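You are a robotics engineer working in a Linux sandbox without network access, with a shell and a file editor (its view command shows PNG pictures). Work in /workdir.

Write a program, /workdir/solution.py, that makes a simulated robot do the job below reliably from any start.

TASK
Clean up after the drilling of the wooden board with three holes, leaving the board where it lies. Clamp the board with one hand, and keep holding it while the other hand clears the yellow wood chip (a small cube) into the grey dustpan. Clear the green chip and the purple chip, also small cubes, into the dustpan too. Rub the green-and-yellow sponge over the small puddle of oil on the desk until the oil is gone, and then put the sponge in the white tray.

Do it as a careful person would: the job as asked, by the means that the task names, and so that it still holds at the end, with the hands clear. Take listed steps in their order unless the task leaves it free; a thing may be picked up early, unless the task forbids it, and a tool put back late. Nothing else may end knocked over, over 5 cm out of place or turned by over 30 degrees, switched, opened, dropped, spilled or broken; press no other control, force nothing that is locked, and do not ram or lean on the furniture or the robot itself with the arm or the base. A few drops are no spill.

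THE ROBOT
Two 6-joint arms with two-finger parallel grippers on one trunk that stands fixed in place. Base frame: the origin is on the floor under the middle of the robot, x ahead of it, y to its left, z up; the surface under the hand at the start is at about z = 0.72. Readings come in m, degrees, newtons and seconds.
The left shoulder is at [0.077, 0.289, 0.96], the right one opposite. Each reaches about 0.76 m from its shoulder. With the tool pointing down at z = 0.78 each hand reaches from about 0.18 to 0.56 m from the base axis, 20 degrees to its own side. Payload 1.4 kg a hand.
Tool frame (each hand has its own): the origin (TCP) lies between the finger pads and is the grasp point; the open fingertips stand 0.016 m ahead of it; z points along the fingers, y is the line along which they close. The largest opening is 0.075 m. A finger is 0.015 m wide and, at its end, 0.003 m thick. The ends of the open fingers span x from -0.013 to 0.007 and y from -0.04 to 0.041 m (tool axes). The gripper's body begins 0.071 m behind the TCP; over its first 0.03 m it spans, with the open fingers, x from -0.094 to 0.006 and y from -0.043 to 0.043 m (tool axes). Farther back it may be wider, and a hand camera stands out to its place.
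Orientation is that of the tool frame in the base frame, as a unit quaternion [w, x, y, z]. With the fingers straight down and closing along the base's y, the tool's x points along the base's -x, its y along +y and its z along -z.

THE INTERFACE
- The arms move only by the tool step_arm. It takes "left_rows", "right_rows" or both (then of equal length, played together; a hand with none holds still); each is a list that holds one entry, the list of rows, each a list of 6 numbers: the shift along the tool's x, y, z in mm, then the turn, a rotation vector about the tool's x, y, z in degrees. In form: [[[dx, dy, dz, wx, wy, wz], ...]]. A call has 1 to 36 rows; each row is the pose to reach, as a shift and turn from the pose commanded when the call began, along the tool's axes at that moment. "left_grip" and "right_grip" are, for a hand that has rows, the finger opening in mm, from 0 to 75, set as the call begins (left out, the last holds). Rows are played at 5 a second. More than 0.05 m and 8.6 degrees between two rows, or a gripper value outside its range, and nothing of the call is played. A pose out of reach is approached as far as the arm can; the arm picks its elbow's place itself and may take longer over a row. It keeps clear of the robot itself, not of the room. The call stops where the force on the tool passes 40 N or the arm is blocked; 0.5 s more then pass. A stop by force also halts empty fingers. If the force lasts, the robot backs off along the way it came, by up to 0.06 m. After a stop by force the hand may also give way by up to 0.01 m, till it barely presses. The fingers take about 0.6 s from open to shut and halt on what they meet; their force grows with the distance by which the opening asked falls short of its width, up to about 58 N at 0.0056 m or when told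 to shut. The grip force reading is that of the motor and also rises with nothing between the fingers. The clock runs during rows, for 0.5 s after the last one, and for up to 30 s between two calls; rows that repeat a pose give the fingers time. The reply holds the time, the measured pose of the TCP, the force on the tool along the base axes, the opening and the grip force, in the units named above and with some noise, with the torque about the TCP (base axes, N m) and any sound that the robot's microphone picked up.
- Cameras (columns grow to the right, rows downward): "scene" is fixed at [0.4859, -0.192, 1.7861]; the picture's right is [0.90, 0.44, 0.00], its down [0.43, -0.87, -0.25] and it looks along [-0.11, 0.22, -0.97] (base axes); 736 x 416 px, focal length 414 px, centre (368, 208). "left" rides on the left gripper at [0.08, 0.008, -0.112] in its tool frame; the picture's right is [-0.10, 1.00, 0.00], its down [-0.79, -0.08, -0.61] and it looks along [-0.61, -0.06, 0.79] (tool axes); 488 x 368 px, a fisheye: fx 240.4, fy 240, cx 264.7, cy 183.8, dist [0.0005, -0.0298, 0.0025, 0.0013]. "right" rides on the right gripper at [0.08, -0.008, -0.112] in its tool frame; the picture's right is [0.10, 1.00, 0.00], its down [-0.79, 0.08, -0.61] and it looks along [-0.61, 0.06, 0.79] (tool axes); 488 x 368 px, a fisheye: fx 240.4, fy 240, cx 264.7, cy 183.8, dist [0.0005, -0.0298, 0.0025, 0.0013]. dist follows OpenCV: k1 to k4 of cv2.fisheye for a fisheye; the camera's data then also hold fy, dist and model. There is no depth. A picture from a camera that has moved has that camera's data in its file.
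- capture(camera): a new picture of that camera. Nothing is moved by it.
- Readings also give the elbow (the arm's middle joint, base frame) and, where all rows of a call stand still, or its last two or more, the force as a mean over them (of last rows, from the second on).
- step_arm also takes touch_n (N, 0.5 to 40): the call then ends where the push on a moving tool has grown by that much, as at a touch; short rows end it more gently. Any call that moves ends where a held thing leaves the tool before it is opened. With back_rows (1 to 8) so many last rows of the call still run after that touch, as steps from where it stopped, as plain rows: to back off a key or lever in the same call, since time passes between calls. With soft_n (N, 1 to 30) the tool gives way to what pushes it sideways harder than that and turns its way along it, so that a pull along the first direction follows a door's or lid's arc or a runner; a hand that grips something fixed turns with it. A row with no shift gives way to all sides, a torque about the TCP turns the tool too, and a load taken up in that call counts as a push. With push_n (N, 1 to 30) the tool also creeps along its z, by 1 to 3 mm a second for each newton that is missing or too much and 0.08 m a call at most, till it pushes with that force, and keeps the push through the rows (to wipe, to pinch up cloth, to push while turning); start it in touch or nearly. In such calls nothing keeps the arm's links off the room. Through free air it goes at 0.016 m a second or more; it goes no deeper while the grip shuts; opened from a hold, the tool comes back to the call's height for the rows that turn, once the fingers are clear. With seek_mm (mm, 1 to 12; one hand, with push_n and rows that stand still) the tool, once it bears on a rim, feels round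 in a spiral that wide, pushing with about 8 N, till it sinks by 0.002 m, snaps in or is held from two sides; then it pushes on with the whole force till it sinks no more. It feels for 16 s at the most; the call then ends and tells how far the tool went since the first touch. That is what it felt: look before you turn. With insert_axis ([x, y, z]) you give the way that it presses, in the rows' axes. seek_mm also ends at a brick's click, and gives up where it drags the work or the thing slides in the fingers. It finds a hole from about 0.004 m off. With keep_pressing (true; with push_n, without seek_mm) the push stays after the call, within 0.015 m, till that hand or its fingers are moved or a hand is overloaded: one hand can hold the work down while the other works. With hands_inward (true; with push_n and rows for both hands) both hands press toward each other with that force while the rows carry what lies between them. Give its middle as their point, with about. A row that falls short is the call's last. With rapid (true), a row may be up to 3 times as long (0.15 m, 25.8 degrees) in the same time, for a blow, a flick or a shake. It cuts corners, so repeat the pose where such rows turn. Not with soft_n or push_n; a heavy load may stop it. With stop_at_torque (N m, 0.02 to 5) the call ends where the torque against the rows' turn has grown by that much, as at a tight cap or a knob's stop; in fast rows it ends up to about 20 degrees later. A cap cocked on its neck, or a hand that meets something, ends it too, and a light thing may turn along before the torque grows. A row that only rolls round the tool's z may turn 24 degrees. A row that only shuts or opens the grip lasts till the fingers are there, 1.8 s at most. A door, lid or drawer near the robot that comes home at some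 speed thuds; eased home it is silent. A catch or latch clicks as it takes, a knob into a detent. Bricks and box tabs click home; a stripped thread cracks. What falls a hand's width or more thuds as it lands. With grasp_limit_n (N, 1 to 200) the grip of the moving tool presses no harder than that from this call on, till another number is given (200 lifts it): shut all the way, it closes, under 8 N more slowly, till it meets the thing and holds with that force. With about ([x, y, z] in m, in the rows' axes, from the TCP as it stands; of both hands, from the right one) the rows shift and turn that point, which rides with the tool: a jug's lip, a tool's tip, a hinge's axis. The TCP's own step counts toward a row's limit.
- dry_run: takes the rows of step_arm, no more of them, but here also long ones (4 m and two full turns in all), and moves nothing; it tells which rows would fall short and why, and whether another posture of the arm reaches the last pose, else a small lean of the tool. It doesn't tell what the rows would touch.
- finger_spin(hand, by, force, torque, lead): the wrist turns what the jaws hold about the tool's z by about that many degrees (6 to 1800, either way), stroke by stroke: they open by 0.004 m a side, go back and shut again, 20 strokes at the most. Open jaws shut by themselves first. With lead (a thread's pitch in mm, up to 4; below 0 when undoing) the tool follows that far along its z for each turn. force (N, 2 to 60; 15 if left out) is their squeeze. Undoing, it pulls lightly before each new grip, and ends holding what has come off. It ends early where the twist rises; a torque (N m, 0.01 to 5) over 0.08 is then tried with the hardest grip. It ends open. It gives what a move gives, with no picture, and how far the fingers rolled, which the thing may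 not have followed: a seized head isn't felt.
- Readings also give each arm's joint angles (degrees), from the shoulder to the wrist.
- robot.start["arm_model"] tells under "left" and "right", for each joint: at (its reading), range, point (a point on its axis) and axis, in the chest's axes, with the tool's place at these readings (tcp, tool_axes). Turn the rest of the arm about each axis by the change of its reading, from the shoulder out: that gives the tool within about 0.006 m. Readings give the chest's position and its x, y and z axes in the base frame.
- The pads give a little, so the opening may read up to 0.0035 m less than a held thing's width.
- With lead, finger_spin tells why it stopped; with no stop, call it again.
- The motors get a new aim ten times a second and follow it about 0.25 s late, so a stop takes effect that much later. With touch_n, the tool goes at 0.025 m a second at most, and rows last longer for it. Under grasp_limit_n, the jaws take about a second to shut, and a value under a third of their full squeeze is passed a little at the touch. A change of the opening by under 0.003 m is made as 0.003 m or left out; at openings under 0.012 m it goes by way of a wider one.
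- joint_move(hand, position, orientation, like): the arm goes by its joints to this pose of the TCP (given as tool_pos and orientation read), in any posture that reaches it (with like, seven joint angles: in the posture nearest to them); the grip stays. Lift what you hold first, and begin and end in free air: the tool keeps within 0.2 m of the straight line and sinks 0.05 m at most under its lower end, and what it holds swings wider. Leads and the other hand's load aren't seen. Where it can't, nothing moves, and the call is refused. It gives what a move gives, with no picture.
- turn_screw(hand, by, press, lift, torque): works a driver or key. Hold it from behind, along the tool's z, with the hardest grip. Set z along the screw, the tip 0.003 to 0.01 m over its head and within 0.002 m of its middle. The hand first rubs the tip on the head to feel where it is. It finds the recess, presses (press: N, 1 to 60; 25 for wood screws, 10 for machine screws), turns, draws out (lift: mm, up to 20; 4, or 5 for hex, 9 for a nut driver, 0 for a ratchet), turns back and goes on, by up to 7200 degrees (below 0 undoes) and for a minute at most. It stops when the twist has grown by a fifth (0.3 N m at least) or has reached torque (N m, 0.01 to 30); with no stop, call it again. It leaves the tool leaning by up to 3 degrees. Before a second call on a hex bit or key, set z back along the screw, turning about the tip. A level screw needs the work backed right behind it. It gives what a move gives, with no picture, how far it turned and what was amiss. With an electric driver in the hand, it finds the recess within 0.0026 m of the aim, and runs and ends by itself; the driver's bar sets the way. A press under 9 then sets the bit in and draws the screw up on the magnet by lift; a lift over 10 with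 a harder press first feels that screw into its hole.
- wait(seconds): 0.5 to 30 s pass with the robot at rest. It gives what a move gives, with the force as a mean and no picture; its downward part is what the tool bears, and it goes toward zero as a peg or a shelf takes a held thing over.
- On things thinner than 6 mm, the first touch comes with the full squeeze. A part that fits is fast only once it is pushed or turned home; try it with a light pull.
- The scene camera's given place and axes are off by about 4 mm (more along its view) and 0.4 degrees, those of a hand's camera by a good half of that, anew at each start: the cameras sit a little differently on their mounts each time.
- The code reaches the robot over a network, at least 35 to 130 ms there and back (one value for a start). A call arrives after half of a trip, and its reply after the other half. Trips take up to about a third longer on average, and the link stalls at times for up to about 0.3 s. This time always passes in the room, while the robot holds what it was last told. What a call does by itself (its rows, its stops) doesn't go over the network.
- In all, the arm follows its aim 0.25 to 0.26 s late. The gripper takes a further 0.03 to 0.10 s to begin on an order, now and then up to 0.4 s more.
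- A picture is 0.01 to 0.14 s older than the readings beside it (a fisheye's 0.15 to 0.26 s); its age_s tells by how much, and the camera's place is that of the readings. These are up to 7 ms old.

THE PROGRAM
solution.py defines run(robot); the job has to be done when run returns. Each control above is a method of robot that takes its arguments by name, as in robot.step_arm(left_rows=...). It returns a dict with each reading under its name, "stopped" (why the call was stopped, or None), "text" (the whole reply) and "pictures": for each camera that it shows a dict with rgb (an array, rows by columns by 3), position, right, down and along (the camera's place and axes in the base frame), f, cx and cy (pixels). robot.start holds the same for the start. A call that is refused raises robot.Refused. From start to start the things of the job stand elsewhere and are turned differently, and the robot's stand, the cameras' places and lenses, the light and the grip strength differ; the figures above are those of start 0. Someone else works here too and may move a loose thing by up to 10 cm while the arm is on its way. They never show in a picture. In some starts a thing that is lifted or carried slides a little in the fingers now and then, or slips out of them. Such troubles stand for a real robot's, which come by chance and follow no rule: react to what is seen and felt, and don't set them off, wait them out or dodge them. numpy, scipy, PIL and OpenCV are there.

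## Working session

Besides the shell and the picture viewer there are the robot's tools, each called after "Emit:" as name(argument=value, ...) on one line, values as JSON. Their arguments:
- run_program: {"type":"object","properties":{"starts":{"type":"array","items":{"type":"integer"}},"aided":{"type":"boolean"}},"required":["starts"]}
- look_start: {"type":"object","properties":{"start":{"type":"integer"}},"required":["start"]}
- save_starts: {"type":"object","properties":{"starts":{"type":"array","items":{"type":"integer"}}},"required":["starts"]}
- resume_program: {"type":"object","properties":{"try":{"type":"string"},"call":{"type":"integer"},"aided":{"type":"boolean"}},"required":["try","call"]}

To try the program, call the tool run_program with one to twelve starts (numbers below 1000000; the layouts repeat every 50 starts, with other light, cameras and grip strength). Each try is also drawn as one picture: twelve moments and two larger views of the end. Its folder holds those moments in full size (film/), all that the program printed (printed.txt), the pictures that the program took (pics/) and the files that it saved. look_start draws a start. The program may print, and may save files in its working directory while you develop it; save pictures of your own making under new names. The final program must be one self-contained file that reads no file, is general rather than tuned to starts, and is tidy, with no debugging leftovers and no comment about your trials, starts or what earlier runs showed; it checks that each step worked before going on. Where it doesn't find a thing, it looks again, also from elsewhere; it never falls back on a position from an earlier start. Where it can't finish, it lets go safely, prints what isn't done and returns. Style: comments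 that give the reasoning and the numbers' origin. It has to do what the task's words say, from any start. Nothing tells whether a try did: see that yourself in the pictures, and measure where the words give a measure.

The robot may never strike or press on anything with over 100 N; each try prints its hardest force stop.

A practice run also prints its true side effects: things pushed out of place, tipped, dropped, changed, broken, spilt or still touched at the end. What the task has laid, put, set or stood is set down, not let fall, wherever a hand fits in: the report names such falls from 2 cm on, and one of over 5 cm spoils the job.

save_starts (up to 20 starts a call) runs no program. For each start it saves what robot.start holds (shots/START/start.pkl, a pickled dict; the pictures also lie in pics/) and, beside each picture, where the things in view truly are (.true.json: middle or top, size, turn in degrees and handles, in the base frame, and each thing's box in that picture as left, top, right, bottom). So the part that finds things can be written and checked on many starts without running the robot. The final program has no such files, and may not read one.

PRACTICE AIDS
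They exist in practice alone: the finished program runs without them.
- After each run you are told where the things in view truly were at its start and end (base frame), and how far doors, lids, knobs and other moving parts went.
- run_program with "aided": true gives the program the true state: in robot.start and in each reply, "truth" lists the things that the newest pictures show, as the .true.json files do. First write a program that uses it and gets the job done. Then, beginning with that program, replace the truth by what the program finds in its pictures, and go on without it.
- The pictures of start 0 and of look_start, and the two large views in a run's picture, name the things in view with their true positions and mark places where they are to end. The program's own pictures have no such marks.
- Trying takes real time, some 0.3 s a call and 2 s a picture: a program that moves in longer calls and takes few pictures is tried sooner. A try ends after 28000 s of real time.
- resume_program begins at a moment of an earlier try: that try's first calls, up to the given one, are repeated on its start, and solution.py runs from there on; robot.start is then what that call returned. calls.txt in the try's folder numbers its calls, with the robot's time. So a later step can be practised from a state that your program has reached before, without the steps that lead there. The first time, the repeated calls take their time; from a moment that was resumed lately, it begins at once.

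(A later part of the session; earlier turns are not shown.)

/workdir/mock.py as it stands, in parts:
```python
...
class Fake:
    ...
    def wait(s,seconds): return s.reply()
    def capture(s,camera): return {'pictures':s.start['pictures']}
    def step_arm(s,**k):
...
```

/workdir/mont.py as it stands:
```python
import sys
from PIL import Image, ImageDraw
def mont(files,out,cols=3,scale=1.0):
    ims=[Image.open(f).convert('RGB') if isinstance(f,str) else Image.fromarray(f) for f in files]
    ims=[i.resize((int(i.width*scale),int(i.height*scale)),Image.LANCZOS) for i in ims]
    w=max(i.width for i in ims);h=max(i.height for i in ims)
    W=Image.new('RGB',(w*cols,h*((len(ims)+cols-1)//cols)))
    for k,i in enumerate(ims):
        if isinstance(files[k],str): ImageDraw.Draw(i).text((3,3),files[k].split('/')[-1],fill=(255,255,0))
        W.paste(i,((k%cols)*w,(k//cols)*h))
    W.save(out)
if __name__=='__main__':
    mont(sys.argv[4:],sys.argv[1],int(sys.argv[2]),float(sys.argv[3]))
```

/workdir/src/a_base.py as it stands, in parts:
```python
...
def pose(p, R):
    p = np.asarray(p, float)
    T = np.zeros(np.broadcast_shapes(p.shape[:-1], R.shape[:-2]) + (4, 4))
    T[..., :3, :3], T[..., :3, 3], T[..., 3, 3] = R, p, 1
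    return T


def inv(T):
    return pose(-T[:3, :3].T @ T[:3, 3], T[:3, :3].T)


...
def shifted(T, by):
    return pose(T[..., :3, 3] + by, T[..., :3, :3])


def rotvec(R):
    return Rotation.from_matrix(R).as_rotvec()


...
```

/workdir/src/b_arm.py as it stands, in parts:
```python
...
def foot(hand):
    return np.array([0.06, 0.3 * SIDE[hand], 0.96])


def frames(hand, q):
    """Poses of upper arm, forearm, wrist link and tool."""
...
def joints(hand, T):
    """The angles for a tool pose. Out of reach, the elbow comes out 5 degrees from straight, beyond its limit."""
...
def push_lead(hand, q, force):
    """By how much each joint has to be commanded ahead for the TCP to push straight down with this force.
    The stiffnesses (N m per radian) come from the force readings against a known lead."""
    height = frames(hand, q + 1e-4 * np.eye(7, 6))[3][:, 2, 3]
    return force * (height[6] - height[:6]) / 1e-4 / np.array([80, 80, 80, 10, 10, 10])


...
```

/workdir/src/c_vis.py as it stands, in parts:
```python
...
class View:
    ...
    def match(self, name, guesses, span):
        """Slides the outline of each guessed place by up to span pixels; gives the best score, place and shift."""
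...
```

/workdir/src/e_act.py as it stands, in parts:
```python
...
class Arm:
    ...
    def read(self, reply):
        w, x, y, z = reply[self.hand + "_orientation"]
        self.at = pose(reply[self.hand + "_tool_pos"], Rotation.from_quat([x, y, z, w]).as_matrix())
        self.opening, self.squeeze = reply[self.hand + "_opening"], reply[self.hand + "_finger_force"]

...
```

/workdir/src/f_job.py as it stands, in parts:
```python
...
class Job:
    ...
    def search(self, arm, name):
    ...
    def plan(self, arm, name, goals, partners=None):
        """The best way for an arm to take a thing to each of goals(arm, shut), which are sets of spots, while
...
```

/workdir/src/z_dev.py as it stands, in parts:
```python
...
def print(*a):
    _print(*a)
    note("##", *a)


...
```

Emit:
run_program(starts=[153,156,175,177,163,189,162,144])

```text
start 153: the program ran to its end; ended at 270 s after 146 calls; force stops 0; side effects: none; picture: runs/025_start153/film.png
truly, at the start (base frame, m): fitting board middle [0.487, -0.059, 0.733], turned 16.0 degrees; yellow block middle [0.506, -0.127, 0.761], turned 61.0 degrees; dustpan top [0.526, 0.278, 0.725], turned 9.0 degrees; green block middle [0.275, 0.072, 0.735], turned 88.0 degrees; purple block middle [0.636, -0.042, 0.735], turned 93.0 degrees; sponge middle [0.5, -0.302, 0.736]; tray top [0.323, -0.269, 0.724], turned -149.0 degrees; sorting tray middle [0.323, -0.269, 0.736], turned -149.0 degrees; dustpan middle [0.489, 0.272, 0.752], turned 9.0 degrees
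truly, at the end (base frame, m): fitting board middle [0.487, -0.059, 0.733], turned 16.0 degrees; yellow block middle [0.527, 0.28, 0.739], turned 75.0 degrees; dustpan top [0.527, 0.277, 0.725], turned 9.0 degrees; green block middle [0.514, 0.345, 0.739], turned -94.0 degrees; purple block middle [0.532, 0.214, 0.739], turned -179.0 degrees; sponge middle [0.32, -0.267, 0.74]; tray top [0.323, -0.269, 0.724], turned -149.0 degrees; USB cable middle [0.311, 0.66, 0.722]; USB cable connector middle [0.316, 0.67, 0.723], turned 0.0 degrees; sorting tray middle [0.323, -0.269, 0.736], turned -149.0 degrees; USB cable connector middle [0.257, 0.718, 0.723], turned 180.0 degrees; dustpan middle [0.49, 0.271, 0.752], turned 9.0 degrees; ream of paper middle [0.62, 0.57, 0.746], turned 170.0 degrees
truly, parts that move: top black filing cabinet drawer slides from 0 (shut) to 415 (open) mm: 0 at the start, 0 to 0 on the way, 0 at the end
Setback: as the left hand sees the purple, it can't get there this way
The job is done.

start 156: the program ran to its end; ended at 212 s after 116 calls; force stops 0; side effects: none; picture: runs/025_start156/film.png
truly, at the start (base frame, m): fitting board middle [0.484, -0.173, 0.733], turned -17.0 degrees; yellow block middle [0.463, -0.24, 0.761], turned 28.0 degrees; dustpan top [0.515, 0.22, 0.725], turned -175.0 degrees; green block middle [0.45, 0.034, 0.735], turned 125.0 degrees; purple block middle [0.556, 0.041, 0.735], turned 91.0 degrees; sponge middle [0.487, -0.327, 0.736]; tray top [0.332, -0.264, 0.724], turned 77.0 degrees; sorting tray middle [0.332, -0.264, 0.736], turned 77.0 degrees; dustpan middle [0.553, 0.224, 0.752], turned -175.0 degrees
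truly, at the end (base frame, m): fitting board middle [0.483, -0.173, 0.733], turned -18.0 degrees; yellow block middle [0.521, 0.223, 0.739], turned 60.0 degrees; dustpan top [0.516, 0.22, 0.725], turned -175.0 degrees; green block middle [0.531, 0.154, 0.739], turned 73.0 degrees; purple block middle [0.536, 0.292, 0.738], turned 89.0 degrees; sponge middle [0.335, -0.265, 0.74]; tray top [0.332, -0.264, 0.724], turned 77.0 degrees; sorting tray middle [0.332, -0.264, 0.736], turned 77.0 degrees; USB cable middle [0.311, 0.66, 0.722]; USB cable connector middle [0.316, 0.67, 0.723], turned 0.0 degrees; dustpan middle [0.553, 0.223, 0.752], turned -175.0 degrees; ream of paper middle [0.62, 0.57, 0.746], turned 170.0 degrees
truly, parts that move: top black filing cabinet drawer slides from 0 (shut) to 415 (open) mm: 0 at the start, 0 to 0 on the way, 0 at the end; pedestal top drawer slides from 0 (shut) to 400 (open) mm: 0 at the start, 0 to 0 on the way, 0 at the end
The job is done.

start 175: the program ran to its end; ended at 298 s after 165 calls; force stops 0; side effects: none; picture: runs/025_start175/film.png
truly, at the start (base frame, m): fitting board middle [0.647, -0.16, 0.733], turned -84.0 degrees; yellow block middle [0.577, -0.168, 0.761], turned -39.0 degrees; dustpan top [0.589, 0.166, 0.725], turned -1.0 degrees; green block middle [0.4, -0.009, 0.735], turned -158.0 degrees; purple block middle [0.664, -0.04, 0.735], turned 88.0 degrees; sponge middle [0.653, -0.314, 0.736]; tray top [0.417, -0.279, 0.724], turned -80.0 degrees; sorting tray middle [0.417, -0.279, 0.736], turned -80.0 degrees; dustpan middle [0.551, 0.167, 0.752], turned -1.0 degrees
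truly, at the end (base frame, m): fitting board middle [0.647, -0.16, 0.733], turned -84.0 degrees; yellow block middle [0.592, 0.167, 0.739], turned -30.0 degrees; dustpan top [0.589, 0.166, 0.725], turned -1.0 degrees; green block middle [0.584, 0.225, 0.739], turned 178.0 degrees; purple block middle [0.583, 0.09, 0.739], turned 48.0 degrees; sponge middle [0.433, -0.276, 0.74]; tray top [0.417, -0.279, 0.724], turned -80.0 degrees; USB cable middle [0.36, 0.61, 0.722]; USB cable connector middle [0.366, 0.62, 0.723], turned 0.0 degrees; USB cable connector middle [0.307, 0.668, 0.723], turned -180.0 degrees; sorting tray middle [0.417, -0.279, 0.736], turned -80.0 degrees
The job is done.

start 177: the program ran to its end; ended at 282 s after 153 calls; force stops 0; side effects: none; picture: runs/025_start177/film.png
truly, at the start (base frame, m): fitting board middle [0.613, -0.053, 0.733], turned -91.0 degrees; yellow block middle [0.543, -0.052, 0.761], turned -46.0 degrees; dustpan top [0.518, 0.274, 0.725], turned 7.0 degrees; green block middle [0.43, 0.057, 0.735], turned -43.0 degrees; purple block middle [0.741, 0.079, 0.735], turned -41.0 degrees; sponge middle [0.612, -0.142, 0.736]; tray top [0.45, -0.214, 0.724], turned 70.0 degrees; sorting tray middle [0.45, -0.214, 0.736], turned 70.0 degrees; dustpan middle [0.481, 0.27, 0.752], turned 7.0 degrees
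truly, at the end (base frame, m): fitting board middle [0.613, -0.053, 0.733], turned -91.0 degrees; yellow block middle [0.477, 0.272, 0.738], turned -21.0 degrees; dustpan top [0.518, 0.274, 0.725], turned 7.0 degrees; green block middle [0.509, 0.222, 0.739], turned 56.0 degrees; purple block middle [0.518, 0.319, 0.739], turned 45.0 degrees; sponge middle [0.45, -0.207, 0.74]; tray top [0.45, -0.214, 0.724], turned 70.0 degrees; USB cable middle [0.361, 0.71, 0.722]; USB cable connector middle [0.366, 0.719, 0.723], turned 0.0 degrees; USB cable connector middle [0.307, 0.768, 0.723], turned 180.0 degrees; sorting tray middle [0.45, -0.214, 0.736], turned 70.0 degrees; dustpan middle [0.481, 0.27, 0.752], turned 7.0 degrees
truly, parts that move: top black filing cabinet drawer slides from 0 (shut) to 415 (open) mm: 0 at the start, 0 to 0 on the way, 0 at the end
Setback: as the left hand sees the purple, it can't get there this way
The job is done.

start 163: the program ran to its end; ended at 245 s after 139 calls; force stops 0; side effects: none; picture: runs/025_start163/film.png
truly, at the start (base frame, m): fitting board middle [0.522, 0.0, 0.733], turned 114.0 degrees; yellow block middle [0.586, 0.029, 0.761], turned 159.0 degrees; dustpan top [0.445, 0.226, 0.725], turned 3.0 degrees; green block middle [0.316, -0.046, 0.735], turned 68.0 degrees; purple block middle [0.718, -0.019, 0.735], turned 40.0 degrees; sponge middle [0.582, -0.203, 0.736]; tray top [0.391, -0.331, 0.724], turned -159.0 degrees; sorting tray middle [0.391, -0.331, 0.736], turned -159.0 degrees; dustpan middle [0.407, 0.224, 0.752], turned 3.0 degrees
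truly, at the end (base frame, m): fitting board middle [0.523, -0.001, 0.733], turned 115.0 degrees; yellow block middle [0.443, 0.235, 0.739], turned 90.0 degrees; dustpan top [0.445, 0.226, 0.725], turned 3.0 degrees; green block middle [0.444, 0.292, 0.739], turned -90.0 degrees; purple block middle [0.449, 0.151, 0.739], turned 59.0 degrees; sponge middle [0.399, -0.328, 0.74]; tray top [0.391, -0.331, 0.724], turned -159.0 degrees; USB cable middle [0.311, 0.61, 0.722]; USB cable connector middle [0.316, 0.62, 0.723], turned 0.0 degrees; sorting tray middle [0.391, -0.331, 0.736], turned -159.0 degrees; dustpan middle [0.407, 0.224, 0.752], turned 3.0 degrees; ream of paper middle [0.62, 0.52, 0.746], turned 170.0 degrees
truly, parts that move: top black filing cabinet drawer slides from 0 (shut) to 415 (open) mm: 0 at the start, 0 to 0 on the way, 0 at the end
The job is done.

start 189: the program ran to its end; ended at 231 s after 126 calls; force stops 0; side effects: none; picture: runs/025_start189/film.png
truly, at the start (base frame, m): fitting board middle [0.488, -0.038, 0.733], turned 3.0 degrees; yellow block middle [0.492, -0.108, 0.761], turned 48.0 degrees; dustpan top [0.491, 0.238, 0.725], turned -13.0 degrees; green block middle [0.387, 0.002, 0.735], turned -85.0 degrees; purple block middle [0.687, -0.008, 0.735], turned 176.0 degrees; sponge middle [0.525, -0.271, 0.736]; tray top [0.342, -0.312, 0.724], turned -167.0 degrees; dustpan middle [0.454, 0.247, 0.752], turned -13.0 degrees; sorting tray middle [0.342, -0.312, 0.736], turned -167.0 degrees
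truly, at the end (base frame, m): fitting board middle [0.488, -0.038, 0.733], turned 3.0 degrees; yellow block middle [0.495, 0.235, 0.739], turned 58.0 degrees; dustpan top [0.492, 0.238, 0.725], turned -13.0 degrees; green block middle [0.509, 0.299, 0.739], turned -30.0 degrees; purple block middle [0.474, 0.163, 0.739], turned -170.0 degrees; sponge middle [0.346, -0.311, 0.74]; tray top [0.342, -0.312, 0.724], turned -167.0 degrees; sorting tray middle [0.342, -0.312, 0.736], turned -167.0 degrees; USB cable middle [0.311, 0.66, 0.722]; USB cable connector middle [0.316, 0.67, 0.723], turned 0.0 degrees; USB cable connector middle [0.257, 0.718, 0.723], turned 180.0 degrees; dustpan middle [0.455, 0.246, 0.752], turned -13.0 degrees; ream of paper middle [0.62, 0.57, 0.746], turned 170.0 degrees
truly, parts that move: top black filing cabinet drawer slides from 0 (shut) to 415 (open) mm: 0 at the start, 0 to 0 on the way, 0 at the end
The job is done.

start 162: the program ran to its end; ended at 275 s after 157 calls; force stops 0; side effects: none; picture: runs/025_start162/film.png
truly, at the start (base frame, m): fitting board middle [0.53, -0.043, 0.733], turned 36.0 degrees; yellow block middle [0.571, -0.1, 0.761], turned 81.0 degrees; dustpan top [0.497, 0.214, 0.725], turned 4.0 degrees; green block middle [0.346, -0.001, 0.735], turned -101.0 degrees; purple block middle [0.659, -0.031, 0.735], turned 13.0 degrees; sponge middle [0.534, -0.309, 0.736]; tray top [0.365, -0.254, 0.724], turned -89.0 degrees; sorting tray middle [0.365, -0.254, 0.736], turned -89.0 degrees; dustpan middle [0.459, 0.211, 0.752], turned 4.0 degrees
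truly, at the end (base frame, m): fitting board middle [0.53, -0.043, 0.733], turned 36.0 degrees; yellow block middle [0.503, 0.209, 0.739], turned 150.0 degrees; dustpan top [0.498, 0.213, 0.725], turned 4.0 degrees; green block middle [0.501, 0.152, 0.739], turned -76.0 degrees; purple block middle [0.494, 0.275, 0.739], turned 165.0 degrees; sponge middle [0.369, -0.25, 0.74]; tray top [0.365, -0.254, 0.724], turned -89.0 degrees; USB cable middle [0.311, 0.66, 0.722]; USB cable connector middle [0.316, 0.67, 0.723], turned 0.0 degrees; sorting tray middle [0.365, -0.254, 0.736], turned -89.0 degrees; USB cable connector middle [0.257, 0.718, 0.723], turned 180.0 degrees; dustpan middle [0.46, 0.211, 0.752], turned 4.0 degrees; ream of paper middle [0.62, 0.57, 0.746], turned 170.0 degrees
Setback: the board has been moved
The job is done.

start 144: the program ran to its end; ended at 212 s after 124 calls; force stops 0; side effects: purple block was dropped, not set down; picture: runs/025_start144/film.png
truly, at the start (base frame, m): fitting board middle [0.5, -0.021, 0.733], turned -10.0 degrees; yellow block middle [0.488, -0.09, 0.761], turned 35.0 degrees; dustpan top [0.479, 0.316, 0.725], turned 96.0 degrees; green block middle [0.299, 0.081, 0.735], turned 46.0 degrees; purple block middle [0.654, 0.122, 0.735], turned -4.0 degrees; sponge middle [0.516, -0.207, 0.736]; tray top [0.33, -0.172, 0.724], turned -23.0 degrees; sorting tray middle [0.33, -0.172, 0.736], turned -23.0 degrees; dustpan middle [0.483, 0.278, 0.752], turned 96.0 degrees
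truly, at the end (base frame, m): fitting board middle [0.5, -0.021, 0.733], turned -10.0 degrees; yellow block middle [0.48, 0.318, 0.739], turned 44.0 degrees; dustpan top [0.479, 0.316, 0.725], turned 96.0 degrees; green block middle [0.412, 0.308, 0.739], turned 135.0 degrees; purple block middle [0.574, 0.33, 0.739], turned 96.0 degrees; sponge middle [0.334, -0.174, 0.74]; tray top [0.33, -0.172, 0.724], turned -23.0 degrees; dustpan middle [0.483, 0.278, 0.752], turned 96.0 degrees; sorting tray middle [0.33, -0.172, 0.736], turned -23.0 degrees; ream of paper middle [0.62, 0.62, 0.746], turned 170.0 degrees
truly, parts that move: top black filing cabinet drawer slides from 0 (shut) to 415 (open) mm: 0 at the start, 0 to 0 on the way, 0 at the end
Setback: the left hand doesn't get to the purple
Setback: the left hand has lost the purple
The job is done.
```

```bash
cd /workdir; awk '/plan left purple/{p=1} p' runs/025_start144/log.txt | cut -c1-200 | head -75; grep -h -B1 BEAR runs/025*/log.txt | grep -v arrived | grep -v '^--'| cut -c1-170
```

```text
plan left purple 3.9 0.1s pick 3.6 [0.644 0.124 0.742] h+24 l40 c0 partner 0.0 [ 0.271 -0.467  0.98 ] h-20 l1 c0 gap 453
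  [63] 112.2 l n28 at [0.611 0.108 0.79 ] e [ 2.2 -0.1  2. ] 0.4 F [2. 1. 0.] o 60.5 g 0.0  
  [64] capture left
sight purple [  5.2 -10.    0. ] 2.1 dz -3.3 tilt [1.1 0.8] share 1.00
  [65] 113.3 l n1 at [0.614 0.101 0.79 ] e [-0.2  3.5 -1.7] 0.7 F [-7.  4. -0.] o 60.5 g 0.0  
  [66] 114.6 l n3 at [0.634 0.104 0.77 ] e [ 2.4 -1.8  1.6] 0.7 F [-8.  4.  2.] o 60.5 g 0.1  
  [67] capture left
sight purple [-0.5  3.6  0. ] -0.0 dz -0.8 tilt [0.3 0.4] share 1.00
  [68] 115.7 l n1 at [0.629 0.11  0.765] e [-2.3  1.1 -4.7] 0.8 F [ 7. -4. -3.] o 60.5 g 0.0  
  [69] 116.7 l n1 at [0.631 0.109 0.771] e [ 0.1 -0.1  1.4] 0.3 F [-0. -1. -3.] o 60.5 g 0.0  
  [70] 118.0 l n3 at [0.648 0.118 0.742] e [-1.   0.8 -4.6] 0.4 F [ 6. -4. -1.] o 60.5 g 0.1  
  [71] 119.0 l n1 at [0.648 0.117 0.751] e [-0.4 -0.1  4.9] 0.1 F [-2.  0. -2.] o 60.5 g 0.0  
  [72] 120.0 l n1 at [0.654 0.115 0.752] e [ 5.4 -2.1  5.7] 1.3 F [ 9. -4. -0.] o 60.5 g 0.1  
## Setback: the left hand doesn't get to the purple
  [74] 121.9 l n1 at [0.653 0.115 0.751]  F [ 2. -1.  1.] o 60.5 g 0.1 ['grasp_limit_n'] 
  [75] 123.6 l n5 at [0.612 0.102 0.788] e [-1.6  0.4 -4. ] 0.3 F [ 7. -4. -2.] o 60.5 g 0.0  
  [77] 130.6 l n28 at [0.271 0.471 0.983] e [0.8 0.8 3.2] 0.2 F [4. 2. 1.] o 60.5 g 0.0  
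  [78] capture scene
survey boa(0.502 -0.022 0.720 350) pan(0.482 0.310 0.720 96) tra(0.330 -0.174 0.720 157) spo(0.518 -0.209 0.720 43) pur(0.657 0.123 0.720 84) yel(0.480 0.320 0.725 -47) gre(0.412 0.310 0.725 45) unsee
plan left purple 5.3 0.1s pick 4.1 [0.648 0.119 0.742] h+24 l40 c0 partner 0.0 [ 0.27  -0.467  0.98 ] h-20 l1 c0 gap 451
plan right purple inf 0.0s None None
  [80] 138.0 l n28 at [0.611 0.101 0.788] e [-2.  -1.9 -0.5] 0.4 F [0. 0. 2.] o 60.5 g 0.2  
  [81] capture left
sight purple [ 1.  -4.2  0. ] 2.5 dz -2.6 tilt [1.  0.8] share 1.00
  [82] 139.1 l n1 at [0.614 0.1   0.789] e [-0.1  1.2 -2. ] 0.5 F [-6.  4.  1.] o 60.5 g 0.1  
  [83] 140.5 l n3 at [0.633 0.107 0.77 ] e [1.2 0.5 2.2] 0.5 F [-6.  3.  1.] o 60.5 g 0.1  
  [84] capture left
sight purple [-0.1  2.6  0. ] 0.2 dz -1.6 tilt [0.3 0.2] share 1.00
  [85] 141.9 l n3 at [0.65  0.116 0.748] e [ 0.9 -0.6  1.9] 0.3 F [-8.  4.  2.] o 60.5 g 0.1  
arrived purple
  [87] 144.7 l n1 at [0.65  0.116 0.746]  F [-1.  1.  0.] o 40.0 g 29.4 ['grasp_limit_n'] 
  [88] 146.7 l n6 at [0.612 0.102 0.79 ] e [-1.6  0.9 -2.3] 0.6 F [ 6. -4. -1.] o 40.0 g 29.7  
put left purple
  [89] 150.2 l n17 at [0.562 0.285 0.888] e [ 15.1 -23.1  66.9] 8.2 F [-5.  2. -2.] o 20.2 g 0.0  stopped in row 14 (left hand): the held thing left the tool;
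SOUND heard: thud
## Setback: the left hand has lost the purple
  [91] 155.4 l n17 at [0.27  0.469 0.98 ] e [ 0.1 -0.7  0.4] 0.4 F [-0. -0. -2.] o 0.0 g 28.2  
  [92] capture scene
survey boa(0.502 -0.024 0.720 350) pan(0.482 0.308 0.720 96) tra(0.331 -0.175 0.720 157) spo(0.519 -0.211 0.720 43) yel(0.480 0.318 0.725 -47) gre(0.413 0.308 0.725 45) pur(0.577 0.330 0.725 5) unseen
plan right sponge 1.3 0.1s pick 0.1 [ 0.516 -0.213  0.749] h+43 l5 c0 partner 0.0 [0.27  0.469 0.98 ] h+20 l-0 c0 gap 506
  [93] 160.4 r n20 at [ 0.517 -0.211  0.798] e [ 1.   2.5 -0.4] 0.4 F [-11.  -3.   0.] o 74.6 g 0.0  
  [94] capture right
sight sponge [-1.8  3.8  0. ] -0.2 dz -2.7 tilt [ 0.3 -1.5] share 1.00
  [95] 161.5 r n1 at [ 0.515 -0.21   0.802] e [ 0.3 -0.9  0.2] 0.2 F [-7. -3. -1.] o 74.6 g 0.1  
  [96] 162.8 r n3 at [ 0.516 -0.209  0.777] e [1.9 0.9 1. ] 0.2 F [0. 0. 2.] o 74.6 g 0.1  
  [97] capture right
sight sponge [-1.2 -0.3  0. ] -0.0 dz 0.0 tilt [-0.1 -0. ] share 1.00
  [98] 164.3 r n3 at [ 0.513 -0.211  0.751] e [ 0.1 -1.  -0.7] 0.2 F [1. 0. 1.] o 74.6 g 0.0  
arrived sponge
  [100] 167.5 r n1 at [ 0.511 -0.211  0.747]  F [-2.  0.  2.] o 44.8 g 6.1 ['grasp_limit_n'] 
  [101] 169.3 r n5 at [ 0.512 -0.21   0.801] e [-1.2 -0.1 -0.2] 0.6 F [-1. -0. -2.] o 44.8 g 6.4  
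  [102] 173.3 r n16 at [0.369 0.072 0.823] e [4.5 2.2 4.4] 1.0 F [ 1. -0.  2.] o 44.8 g 6.3  
  [103] capture right
oil 175 area 2184 (array([-0.033, -0.027]), array([0.037, 0.027]))
  [104] 175.3 r n5 at [ 0.341 -0.035  0.816] e [-1.6 -3.5 -2.9] 0.7 F [ 3.  4. -0.] o 44.8 g 5.5  
  [105] 177.1 r n5 at [ 0.343 -0.03   0.757] e [0.2 1.4 0.4] 0.5 F [1. 0. 1.] o 44.8 g 5.8  
  [106] 179.6 r n10 at [ 0.343 -0.03   0.749]  F [-1. -1.  5.] o 44.8 g 6.8 ['push_n'] 
  [109] 191.1 r n48 at [ 0.346 -0.028  0.747] e [ -4.8 -10.3  -1.3] 2.2 F [-5. -4.  6.] o 44.8 g 6.8  
  [110] 193.1 r n6 at [ 0.347 -0.025  0.812] e [ 4.2  6.8 -6.7] 1.9 F [ 1.  1. -2.] o 44.8 g 5.7  
  [111] 194.9 r n5 at [0.364 0.07  0.819] e [-1.2 -0.6  0.7] 0.1 F [-5. -6.  0.] o 44.8 g 5.9  
  [112] capture right
oil 0 area 0 0
put right sponge
  [113] 197.3 r n7 at [ 0.339 -0.069  0.824] e [0.2 0.6 1.3] 0.4 F [ 4.  4. -2.] o 44.8 g 5.8  
  [114] capture right
sight tray [0.9 1.9 0. ] -0.3 dz 0.2 tilt [-0.2 -1.4] share 1.00
  [115] 199.3 r n6 at [ 0.329 -0.172  0.823] e [0.8 0.4 0.5] 0.5 F [-1. -1.  1.] o 44.8 g 5.8  
  [116] capture right
sight tray [ 0.8 -0.4  0. ] 0.0 dz 1.5 tilt [-0.3 -0.6] share 1.00
  [117] 201.4 r n6 at [ 0.328 -0.172  0.759] e [ 0.2 -0.5 -1.4] 0.1 F [-0.  0.  2.] o 44.8 g 5.4  
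  [118] 203.8 r n9 at [ 0.328 -0.172  0.752]  F [-1. -1.  3.] o 44.8 g 6.7 ['push_n'] 
  [120] 206.2 r n1 at [ 0.328 -0.172  0.752]  F [-0. -0.  1.] o 74.9 g 0.1 ['grasp_limit_n'] 
  [121] 208.2 r n6 at [ 0.327 -0.172  0.819] e [-1.2 -0.6 -3.4] 0.4 F [ 0. -0. -2.] o 74.9 g 0.1  
  [122] capture right
sight sponge [2.8 0.2 0. ] -0.8 dz -3.6 tilt [-1.3 -1.7] share 0.92
  [13] 25.6 r n0 at [ 0.514 -0.125  0.757] BEAR lead [-0.1  3.2  1.   0.7 -5.2 -1.5] F [-2.  0.  9.] o 0.0 g 40.5  
  [10] 24.6 r n0 at [ 0.537 -0.156  0.76 ] BEAR lead [-0.1  3.4  1.4  0.7 -6.4 -1.8] F [ 2. -0.  9.] o 0.0 g 39.2  
  [10] 26.0 r n0 at [ 0.486 -0.278  0.755] BEAR lead [-0.2  2.6  1.3 -1.4 -4.2 -1.1] F [0. 0. 8.] o 0.0 g 39.9  
  [25] 49.8 r n0 at [0.443 0.014 0.755] BEAR lead [-0.   3.5  1.5  9.6  0.2 -2.1] F [ 1.  1. 10.] o 0.0 g 45.8  
  [13] 24.8 r n0 at [ 0.659 -0.186  0.746] BEAR lead [ 0.1  3.4  3.2  2.3 -4.6 -1.3] F [-4.  1.  9.] o 0.0 g 43.4  
  [12] 24.6 r n0 at [ 0.618 -0.088  0.755] BEAR lead [-0.1  3.   1.1  2.8 -2.6 -0.7] F [-2.  1.  7.] o 0.0 g 44.4  
  [10] 26.0 r n0 at [ 0.523 -0.134  0.751] BEAR lead [ 0.2  3.1  1.5  0.2 -5.6 -1.8] F [-2. -1. 10.] o 0.0 g 42.9  
```

```bash
cd /workdir; for n in 177 163 189; do grep -A22 "^draw" runs/025_start$n/log.txt | grep -v capture | sed -e 's/^survey.*\(pur([^)]*)\).*/survey \1/' | cut -c1-130 | head -17; echo; done; grep -v "^  \[.* n[0-9]* at" runs/025_start162/log.txt | cut -c1-170 | head -16;  awk '/put right sponge/{p=NR} {a[NR]=$0} END{for(i=p;i<=NR;i++)print a[i]}' runs/025_start175/log.txt | cut -c1-170
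```

```text
draw purple
  [63] 117.6 l n32 at [0.712 0.073 0.814] e [-5.4 -3.7 -3.5] 0.9 F [-5.  2.  2.] o 0.0 g 39.7  
sight purple [17.9  0.8  0. ] -1.6 dz 14.8 tilt [ 0.1 -0.8] share 1.00
  [65] 119.2 l n3 at [0.74  0.079 0.81 ] e [5.3 1.5 7.2] 1.1 F [-1. -1.  2.] o 0.0 g 40.0  
  [66] 120.2 l n1 at [0.732 0.077 0.8  ] e [-2.6 -0.8 -2.7] 0.7 F [14. -4. -4.] o 0.0 g 39.1  
  [67] 121.4 l n2 at [0.735 0.078 0.776] e [ 0.1  0.4 -2.1] 0.5 F [-1. -0.  2.] o 0.0 g 39.2  
sight purple [ 1.8 -3.2  0. ] 0.5 dz -0.8 tilt [-0.4 -0.7] share 1.00
  [69] 122.5 l n1 at [0.735 0.076 0.776] e [-1.6  1.7 -2.8] 0.4 F [-5.  2.  1.] o 0.0 g 39.4  
  [70] 123.7 l n2 at [0.739 0.073 0.759] e [ 1.9 -0.9  5.2] 0.8 F [ 5. -1. -1.] o 0.0 g 39.5  
  [71] 124.8 l n1 at [0.738 0.074 0.753] e [ 0.8 -0.4 -0.3] 0.4 F [ 2. -0.  2.] o 0.0 g 39.4  
arrived purple
  [72] 129.2 l n18 at [0.666 0.074 0.74 ] e [-1.4  1.9 -2.2] 0.4 F [-0.  0. -0.] o 0.0 g 39.8  
  [73] 131.0 l n5 at [0.667 0.073 0.792] e [ 1.2 -0.9  1.7] 0.5 F [ 4. -1. -2.] o 0.0 g 39.6  
  [75] 138.4 l n30 at [0.272 0.471 0.982] e [1.8 0.8 1.8] 0.1 F [4. 2. 1.] o 0.0 g 39.0  
survey pur(0.744 0.073 0.720 50)
plan left purple 12.6 0.1s pick 11.8 [0.728 0.084 0.745] h-40 l55 c10 partner 0.0 [ 0.269 -0.471  0.981] h-20 l-0 c0 gap 493
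plan right purple inf 0.0s None None

draw purple
  [61] 115.3 r n33 at [ 0.703 -0.018  0.816] e [-1.3  3.7 -1.3] 0.6 F [ 2.  1. -0.] o 0.0 g 41.3  
sight purple [ 3.1 15.   0. ] -1.1 dz -9.1 tilt [0.1 1.1] share 1.00
  [63] 116.5 r n2 at [ 0.707 -0.008  0.827] e [-0.5 -1.1  0.5] 0.4 F [-10.  -5.   1.] o 0.0 g 41.5  
  [64] 117.9 r n3 at [ 0.708 -0.006  0.803] e [0.2 1.4 1.7] 0.5 F [-8. -4.  1.] o 0.0 g 41.4  
sight purple [-1.4 -1.4  0. ] -0.5 dz 0.1 tilt [-0.3  0.7] share 1.00
  [66] 119.3 r n3 at [ 0.706 -0.009  0.777] e [-0.4 -0.5  0.5] 0.3 F [0. 0. 2.] o 0.0 g 41.5  
arrived purple
  [67] 123.7 r n18 at [ 0.642 -0.037  0.765] e [ 0.4 -1.  -1.3] 0.2 F [ 5.  2. -2.] o 0.0 g 40.8  
  [68] 125.5 r n5 at [ 0.642 -0.035  0.817] e [0.8 1.8 2.5] 0.4 F [ 6.  2. -3.] o 0.0 g 41.6  
  [70] 133.0 r n31 at [ 0.27  -0.473  0.981] e [-0.5 -3.2  0.7] 0.3 F [ 7. -4.  2.] o 0.0 g 41.8  
survey pur(0.718 -0.009 0.720 40)
plan left purple inf 0.0s None None
plan right purple 10.7 1.6s pick 9.8 [ 0.701 -0.021  0.745] h+40 l55 c-10 partner 0.0 [0.27  0.471 0.98 ] h+20 l0 c-0 gap 460
  [73] 142.7 r n33 at [ 0.702 -0.018  0.794] e [ 0.2  2.6 -0.6] 0.4 F [-9. -4.  2.] o 59.5 g 0.0  
sight purple [ 5.5 -3.6  0. ] -0.9 dz -9.5 tilt [-0.6  1.6] share 1.00
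  [75] 144.0 r n2 at [ 0.704 -0.026  0.796] e [-2.9 -2.5 -8.6] 1.3 F [ 2.  1. -2.] o 59.5 g 0.1  

draw purple
  [59] 112.5 r n30 at [ 0.678 -0.015  0.812] e [-0.2 -2.2 -5.1] 0.8 F [-8. -3.  3.] o 0.0 g 43.3  
sight purple [ 7.1 -0.6  0. ] 0.2 dz 9.8 tilt [ 1.  -0.2] share 1.00
  [61] 113.6 r n1 at [ 0.686 -0.014  0.808] e [ 0.3 -0.3  0.6] 0.4 F [-7. -3.  2.] o 0.0 g 43.6  
  [62] 114.9 r n3 at [ 0.686 -0.014  0.783] e [0.3 0.1 0.3] 0.4 F [-4. -1.  2.] o 0.0 g 43.6  
sight purple [ 0.5 -0.6  0. ] 0.2 dz -1.6 tilt [ 0.2 -0.1] share 1.00
  [64] 116.2 r n2 at [ 0.686 -0.015  0.758] e [ 0.2 -0.6 -1.4] 0.2 F [-7. -2.  2.] o 0.0 g 43.5  
arrived purple
  [65] 120.4 r n17 at [ 0.624 -0.044  0.75 ] e [0.9 0.8 2.5] 0.1 F [ 3.  2. -2.] o 0.0 g 43.9  
  [66] 122.1 r n5 at [ 0.624 -0.044  0.8  ] e [ 1.  -0.4  0.9] 0.5 F [ 6.  4. -3.] o 0.0 g 43.0  
  [68] 128.9 r n27 at [ 0.271 -0.469  0.98 ] e [1.3 0.7 0.1] 0.2 F [ 2. -2.  2.] o 0.0 g 43.0  
survey pur(0.689 -0.006 0.720 85)
plan left purple 9.0 0.2s pick 8.4 [ 0.679 -0.001  0.74 ] h-20 l50 c-10 partner 0.0 [ 0.271 -0.469  0.98 ] h-20 l0 c0 gap 450
plan right purple 7.1 1.5s pick 6.4 [ 0.677 -0.014  0.743] h+40 l50 c-10 partner 0.0 [0.271 0.47  0.981] h+20 l-0 c0 gap 452
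  [71] 138.7 r n33 at [ 0.673 -0.014  0.79 ] e [-4.5 -0.2 -3.6] 0.7 F [-2. -1.  1.] o 59.6 g 0.1  
sight purple [-0.  2.  0.] -0.7 dz 6.8 tilt [ 1.1 -0.3] share 1.00
  [73] 139.8 r n1 at [ 0.679 -0.013  0.786] e [ 2.  -1.3 -0.3] 0.3 F [-9. -4.  1.] o 59.6 g 0.1  

  [3] capture scene
survey boa(0.546 -0.055 0.720 36) pan(0.515 0.203 0.720 4) tra(0.380 -0.266 0.720 91) spo(0.549 -0.320 0.720 140) yel(0.586 -0.111 0.746 82) gre(0.361 -0.012 0.720 80) pu
plan left yellow 13.4 0.6s pick 5.2 [ 0.585 -0.099  0.764] h-83 l60 c0 partner 4.0 [0.483 0.015 0.749] h+36 l55 c0 gap 25
plan left yellow 6.7 2.4s pick 4.3 [ 0.582 -0.1    0.766] h-68 l50 c0 partner 0.9 [ 0.466 -0.003  0.764] h-70 l0 c50 gap 41
  [6] capture right
sight board [-18.2  15.6   0. ] -1.7 dz -1.9 tilt [-0.1  0.2] share 0.99
  [10] capture right
sight board [ 51.5 224.7   0. ] 146.9 dz 1.5 tilt [ 0.2 -1.4] share 0.76
## Setback: the board has been moved
  [16] capture scene
survey boa(0.557 -0.036 0.720 48) pan(0.516 0.213 0.720 4) tra(0.381 -0.256 0.720 91) spo(0.550 -0.311 0.720 141) yel(0.588 -0.101 0.746 82) gre(0.363 -0.002 0.720 80) pu
plan left yellow 11.3 0.6s pick 4.2 [ 0.586 -0.089  0.764] h-83 l60 c0 partner 2.0 [0.481 0.019 0.75 ] h+48 l50 c0 gap 20
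plan left yellow 5.4 2.4s pick 2.8 [ 0.587 -0.093  0.763] h-83 l55 c10 partner 1.7 [ 0.462 -0.002  0.76 ] h-70 l0 c65 gap 54
  [19] capture right
sight board [-28.8  -4.1   0. ] -14.4 dz -1.2 tilt [-0.3  0.2] share 0.99
  [23] capture right
put right sponge
  [154] 283.1 r n17 at [ 0.507 -0.229  0.824] e [ 1.5 -1.3  1.8] 0.6 F [1. 0. 1.] o 43.6 g 4.9  
  [155] capture right
sight tray [ 5.7 -0.7  0. ] -3.2 dz -1.4 tilt [ 2.1 -2.8] share 1.00
  [156] 285.2 r n6 at [ 0.417 -0.276  0.825] e [-0.3 -1.4  0.7] 0.7 F [1. 1. 1.] o 43.6 g 5.0  
  [157] capture right
sight tray [ 0.9 -6.3  0. ] 0.2 dz 2.9 tilt [-0.2 -0.3] share 1.00
  [158] 287.3 r n6 at [ 0.417 -0.273  0.76 ] e [-0.3  1.5 -2.1] 0.6 F [ 0. -1.  2.] o 43.6 g 5.3  
  [159] 289.6 r n9 at [ 0.418 -0.273  0.753]  F [-1. -0.  5.] o 43.9 g 5.7 ['push_n'] 
  [161] 291.8 r n1 at [ 0.418 -0.273  0.751]  F [-2. -0.  3.] o 74.9 g 0.0 ['grasp_limit_n'] 
  [162] 294.0 r n7 at [ 0.416 -0.275  0.82 ] e [-1.4 -0.6 -4.4] 0.8 F [ 0.  1. -2.] o 74.9 g 0.1  
  [163] capture right
sight sponge [19.3 -2.7  0. ] -3.1 dz -7.0 tilt [-0.  -0.1] share 0.76
  [164] 297.5 r n13 at [ 0.269 -0.471  0.978] e [-1.4 -1.4 -1.5] 0.2 F [-1.  2. -3.] o 74.9 g 0.1  
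  [165] capture scene
survey boa(0.647 -0.164 0.720 276) pan(0.591 0.160 0.720 -2) tra(0.417 -0.283 0.720 100) yel(0.594 0.162 0.725 -34) gre(0.586 0.220 0.725 -3) pur(0.585 0.085 0.725 -42) s
## The job is done.
```

```bash
cd /workdir; cat > t45.py <<'EOF'
import re,glob,numpy as np,collections
rows=[]
for f in sorted(glob.glob('runs/*/log.txt')):
    L=open(f).read().split('\n');yaw={};plan={}
    for i,l in enumerate(L):
        if l.startswith('survey'):
            yaw.update({m[0]:float(m[1]) for m in re.findall(r'(\w{3})\([-\d.]+ [-\d.]+ [-\d.]+ ([-\d]+)\)',l)})
        m=re.match(r'plan (\w+) (\w+) ([\d.]+) \S+ pick ([\d.]+) \[.*?\] h([-+\d]+) l([-\d]+) c([-\d]+)',l)
        if m: plan[m[1][0],m[2]]=(float(m[4]),float(m[5]),float(m[6]),float(m[7]))
        m=re.match(r'arrived (yellow|green|purple)',l)
        if m:
            g=re.search(r' ([lr]) n1 at .* o ([\d.]+) g ([\d.]+) \[.grasp',L[i+1])
            if g and (g[1],m[1]) in plan and m[1][:3] in yaw:
                c,h,le,ca=plan[g[1],m[1]];sk=(h-yaw[m[1][:3]]+45)%90-45
                later=[re.search(r' o ([\d.]+)',x)[1] for x in L[i+2:i+6] if ' o ' in x][:2]
                rows.append((abs(sk),le,ca,float(g[2]),later,c,f[5:-8],m[1][:3]))
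print(len(rows),collections.Counter((round(r[0]/15)*15,r[3]>32) for r in rows))
for r in sorted(rows):
    if r[0]>20 or r[3]>31.5: print(r)
EOF
python3 t45.py; grep -l "lost the" runs/*/log.txt | xargs grep -H "lost the" | grep -v board
```

```text
144 Counter({(0, False): 114, (15, False): 21, (45, True): 6, (30, True): 2, (30, False): 1})
(30.0, 35.0, 0.0, 30.4, ['30.4', '30.4'], 4.2, '022_start94', 'pur')
(30.0, 40.0, 0.0, 40.0, ['40.0', '20.2'], 4.1, '025_start144', 'pur')
(30.0, 60.0, 0.0, 39.5, ['39.5'], 4.0, '022_start78', 'yel')
(45.0, 45.0, 0.0, 41.4, ['41.4', '41.4'], 2.9, '017_start3', 'pur')
(45.0, 50.0, -10.0, 41.2, ['41.2', '41.2'], 6.4, '025_start189', 'pur')
(45.0, 50.0, -10.0, 41.6, ['41.1', '41.1'], 6.3, '022_start89', 'pur')
(45.0, 50.0, 0.0, 41.4, ['41.4', '41.4'], 3.3, '023_start103', 'pur')
(45.0, 60.0, -10.0, 32.2, ['29.6', '29.6'], 8.4, '022_start75', 'yel')
(45.0, 60.0, 0.0, 41.3, ['41.3', '41.3'], 4.0, '017_start2', 'yel')
runs/025_start144/log.txt:## Setback: the left hand has lost the purple
```

```bash
cd /workdir; cat > t46.py <<'EOF'
import re,glob,numpy as np,sys
pairs=[];fin=[]
for f in sorted(sum([glob.glob(f'runs/{a}_*/log.txt') for a in sys.argv[1:]],[])):
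    L=open(f).read().split('\n');prev=None
    for l in L:
        m=re.search(r'\] [\d.]+ ([lr]) n(\d+) at \[(.*?)\] e \[(.*?)\]',l)
        if m:
            p=np.array(m[3].split(),float);e=np.array(m[4].split(),float);r=np.hypot(p[0]-.06,p[1]-(.3 if m[1]=='l' else -.3))
            if prev is not None and m[2]=='1' and np.abs((p*1000-e)-prev[2]).max()<1.5: pairs.append((r,np.linalg.norm(prev[0]),np.linalg.norm(e),e@prev[0]/(prev[0]@prev[0])))
            prev=(e,r,p*1000-e)
        elif l.startswith('arrived') and prev: fin.append((prev[1],np.linalg.norm(prev[0])))
        else: prev=None
pairs=np.array(pairs);fin=np.array(fin)
for a,b in ((0,.45),(.45,.55),(.55,.62),(.62,.8)):
    P=pairs[(pairs[:,0]>a)&(pairs[:,0]<b)];F=fin[(fin[:,0]>a)&(fin[:,0]<b)]
    print(a,b,len(P),'before %.1f after %.1f'%(P[:,1].mean(),P[:,2].mean()),'ratio',np.percentile(P[:,3],[10,30,50,70,90]).round(2),'| final',len(F),np.percentile(F[:,1],[50,90,100]).round(1))
EOF
python3 t46.py 021 022 023 025
```

```text
0 0.45 36 before 4.8 after 2.0 ratio [-0.71 -0.36 -0.13 -0.02  0.32] | final 63 [1.4 2.8 3. ]
0.45 0.55 73 before 4.9 after 2.4 ratio [-0.66 -0.42 -0.21 -0.06  0.39] | final 73 [1.5 2.7 3.1]
0.55 0.62 62 before 5.6 after 2.6 ratio [-0.86 -0.45 -0.18  0.04  0.32] | final 44 [1.5 3.  4. ]
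0.62 0.8 74 before 6.3 after 4.9 ratio [-1.05 -0.52 -0.12  0.31  0.81] | final 40 [2.1 4.9 6.7]
```

```bash
cd /workdir; cat > exp8.py <<'EOF'

def run(robot):
    np.set_printoptions(precision=3, suppress=True, linewidth=170)
    h = "right"
    def rd(r):
        w, x, y, z = r[h + "_orientation"]
        return pose(r[h + "_tool_pos"], Rotation.from_quat([x, y, z, w]).as_matrix()), np.r_[r[h + "_wrist_force"]]
    T0, W0 = rd(robot.wait(seconds=1))
    way = (foot(h) - T0[:3, 3]) * [1, 1, 0]; way *= 0.07 / np.linalg.norm(way)
    q = joints(h, shifted(T0, np.r_[np.zeros(7), np.linspace(0, 1, 15)][:, None] * way))
    aims = frames(h, q + np.minimum(np.arange(len(q)) / 7, 1)[:, None] * push_lead(h, q[0], 5))[3]
    for a, b in ((0, 8), (7, 15), (14, 22)):
        st = inv(aims[a]) @ aims[a + 1:b]
        T, W = rd(robot.step_arm(right_rows=[np.c_[st[:, :3, 3] * 1000, np.degrees(rotvec(st[:, :3, :3]))].round(3).tolist()]))
        print((T - T0)[:3, 3] * 1000, W)
        robot.capture(camera=h)
EOF
cat src/a_base.py src/b_arm.py exp8.py > solution.py
```

```text
(no output)
```

Emit:
resume_program(try="025_start163", call=66)

```text
start 163: the program ran to its end; ended at 127 s after 7 calls; force stops 0; side effects: none; picture: runs/026_start163/film.png
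truly, at the start (base frame, m): fitting board middle [0.522, 0.0, 0.733], turned 114.0 degrees; yellow block middle [0.586, 0.029, 0.761], turned 159.0 degrees; dustpan top [0.445, 0.226, 0.725], turned 3.0 degrees; green block middle [0.316, -0.046, 0.735], turned 68.0 degrees; purple block middle [0.718, -0.019, 0.735], turned 40.0 degrees; sponge middle [0.582, -0.203, 0.736]; tray top [0.391, -0.331, 0.724], turned -159.0 degrees; sorting tray middle [0.391, -0.331, 0.736], turned -159.0 degrees; dustpan middle [0.407, 0.224, 0.752], turned 3.0 degrees
truly, at the end (base frame, m): fitting board middle [0.523, -0.001, 0.733], turned 115.0 degrees; yellow block middle [0.443, 0.235, 0.739], turned 90.0 degrees; dustpan top [0.445, 0.226, 0.725], turned 3.0 degrees; green block middle [0.444, 0.292, 0.739], turned -90.0 degrees; purple block middle [0.718, -0.019, 0.735], turned 40.0 degrees; sponge middle [0.582, -0.203, 0.736]; tray top [0.391, -0.331, 0.724], turned -159.0 degrees; eraser middle [0.75, -0.1, 0.726], turned 180.0 degrees; USB cable middle [0.311, 0.61, 0.722]; USB cable connector middle [0.316, 0.62, 0.723], turned 0.0 degrees; USB cable connector middle [0.257, 0.668, 0.723], turned 180.0 degrees; dustpan middle [0.407, 0.224, 0.752], turned 3.0 degrees; sorting tray middle [0.391, -0.331, 0.736], turned -159.0 degrees; ream of paper middle [0.62, 0.52, 0.746], turned 170.0 degrees
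[-2.  -1.5 -7.9] [8.3 4.3 3.6]
[-42.9 -19.4 -35.7] [ 8.3  2.6 -0.4]
[-76.2 -34.8 -36.5] [5.7 1.9 0.4]
```

```bash
cd /workdir; python3 mont.py v/a.png 4 0.9 $(ls runs/025_start163/pics/*right.png | sed -n '5p') $(ls runs/026_start163/pics/*right.png | tail -3)
```

```text
(no output)
```

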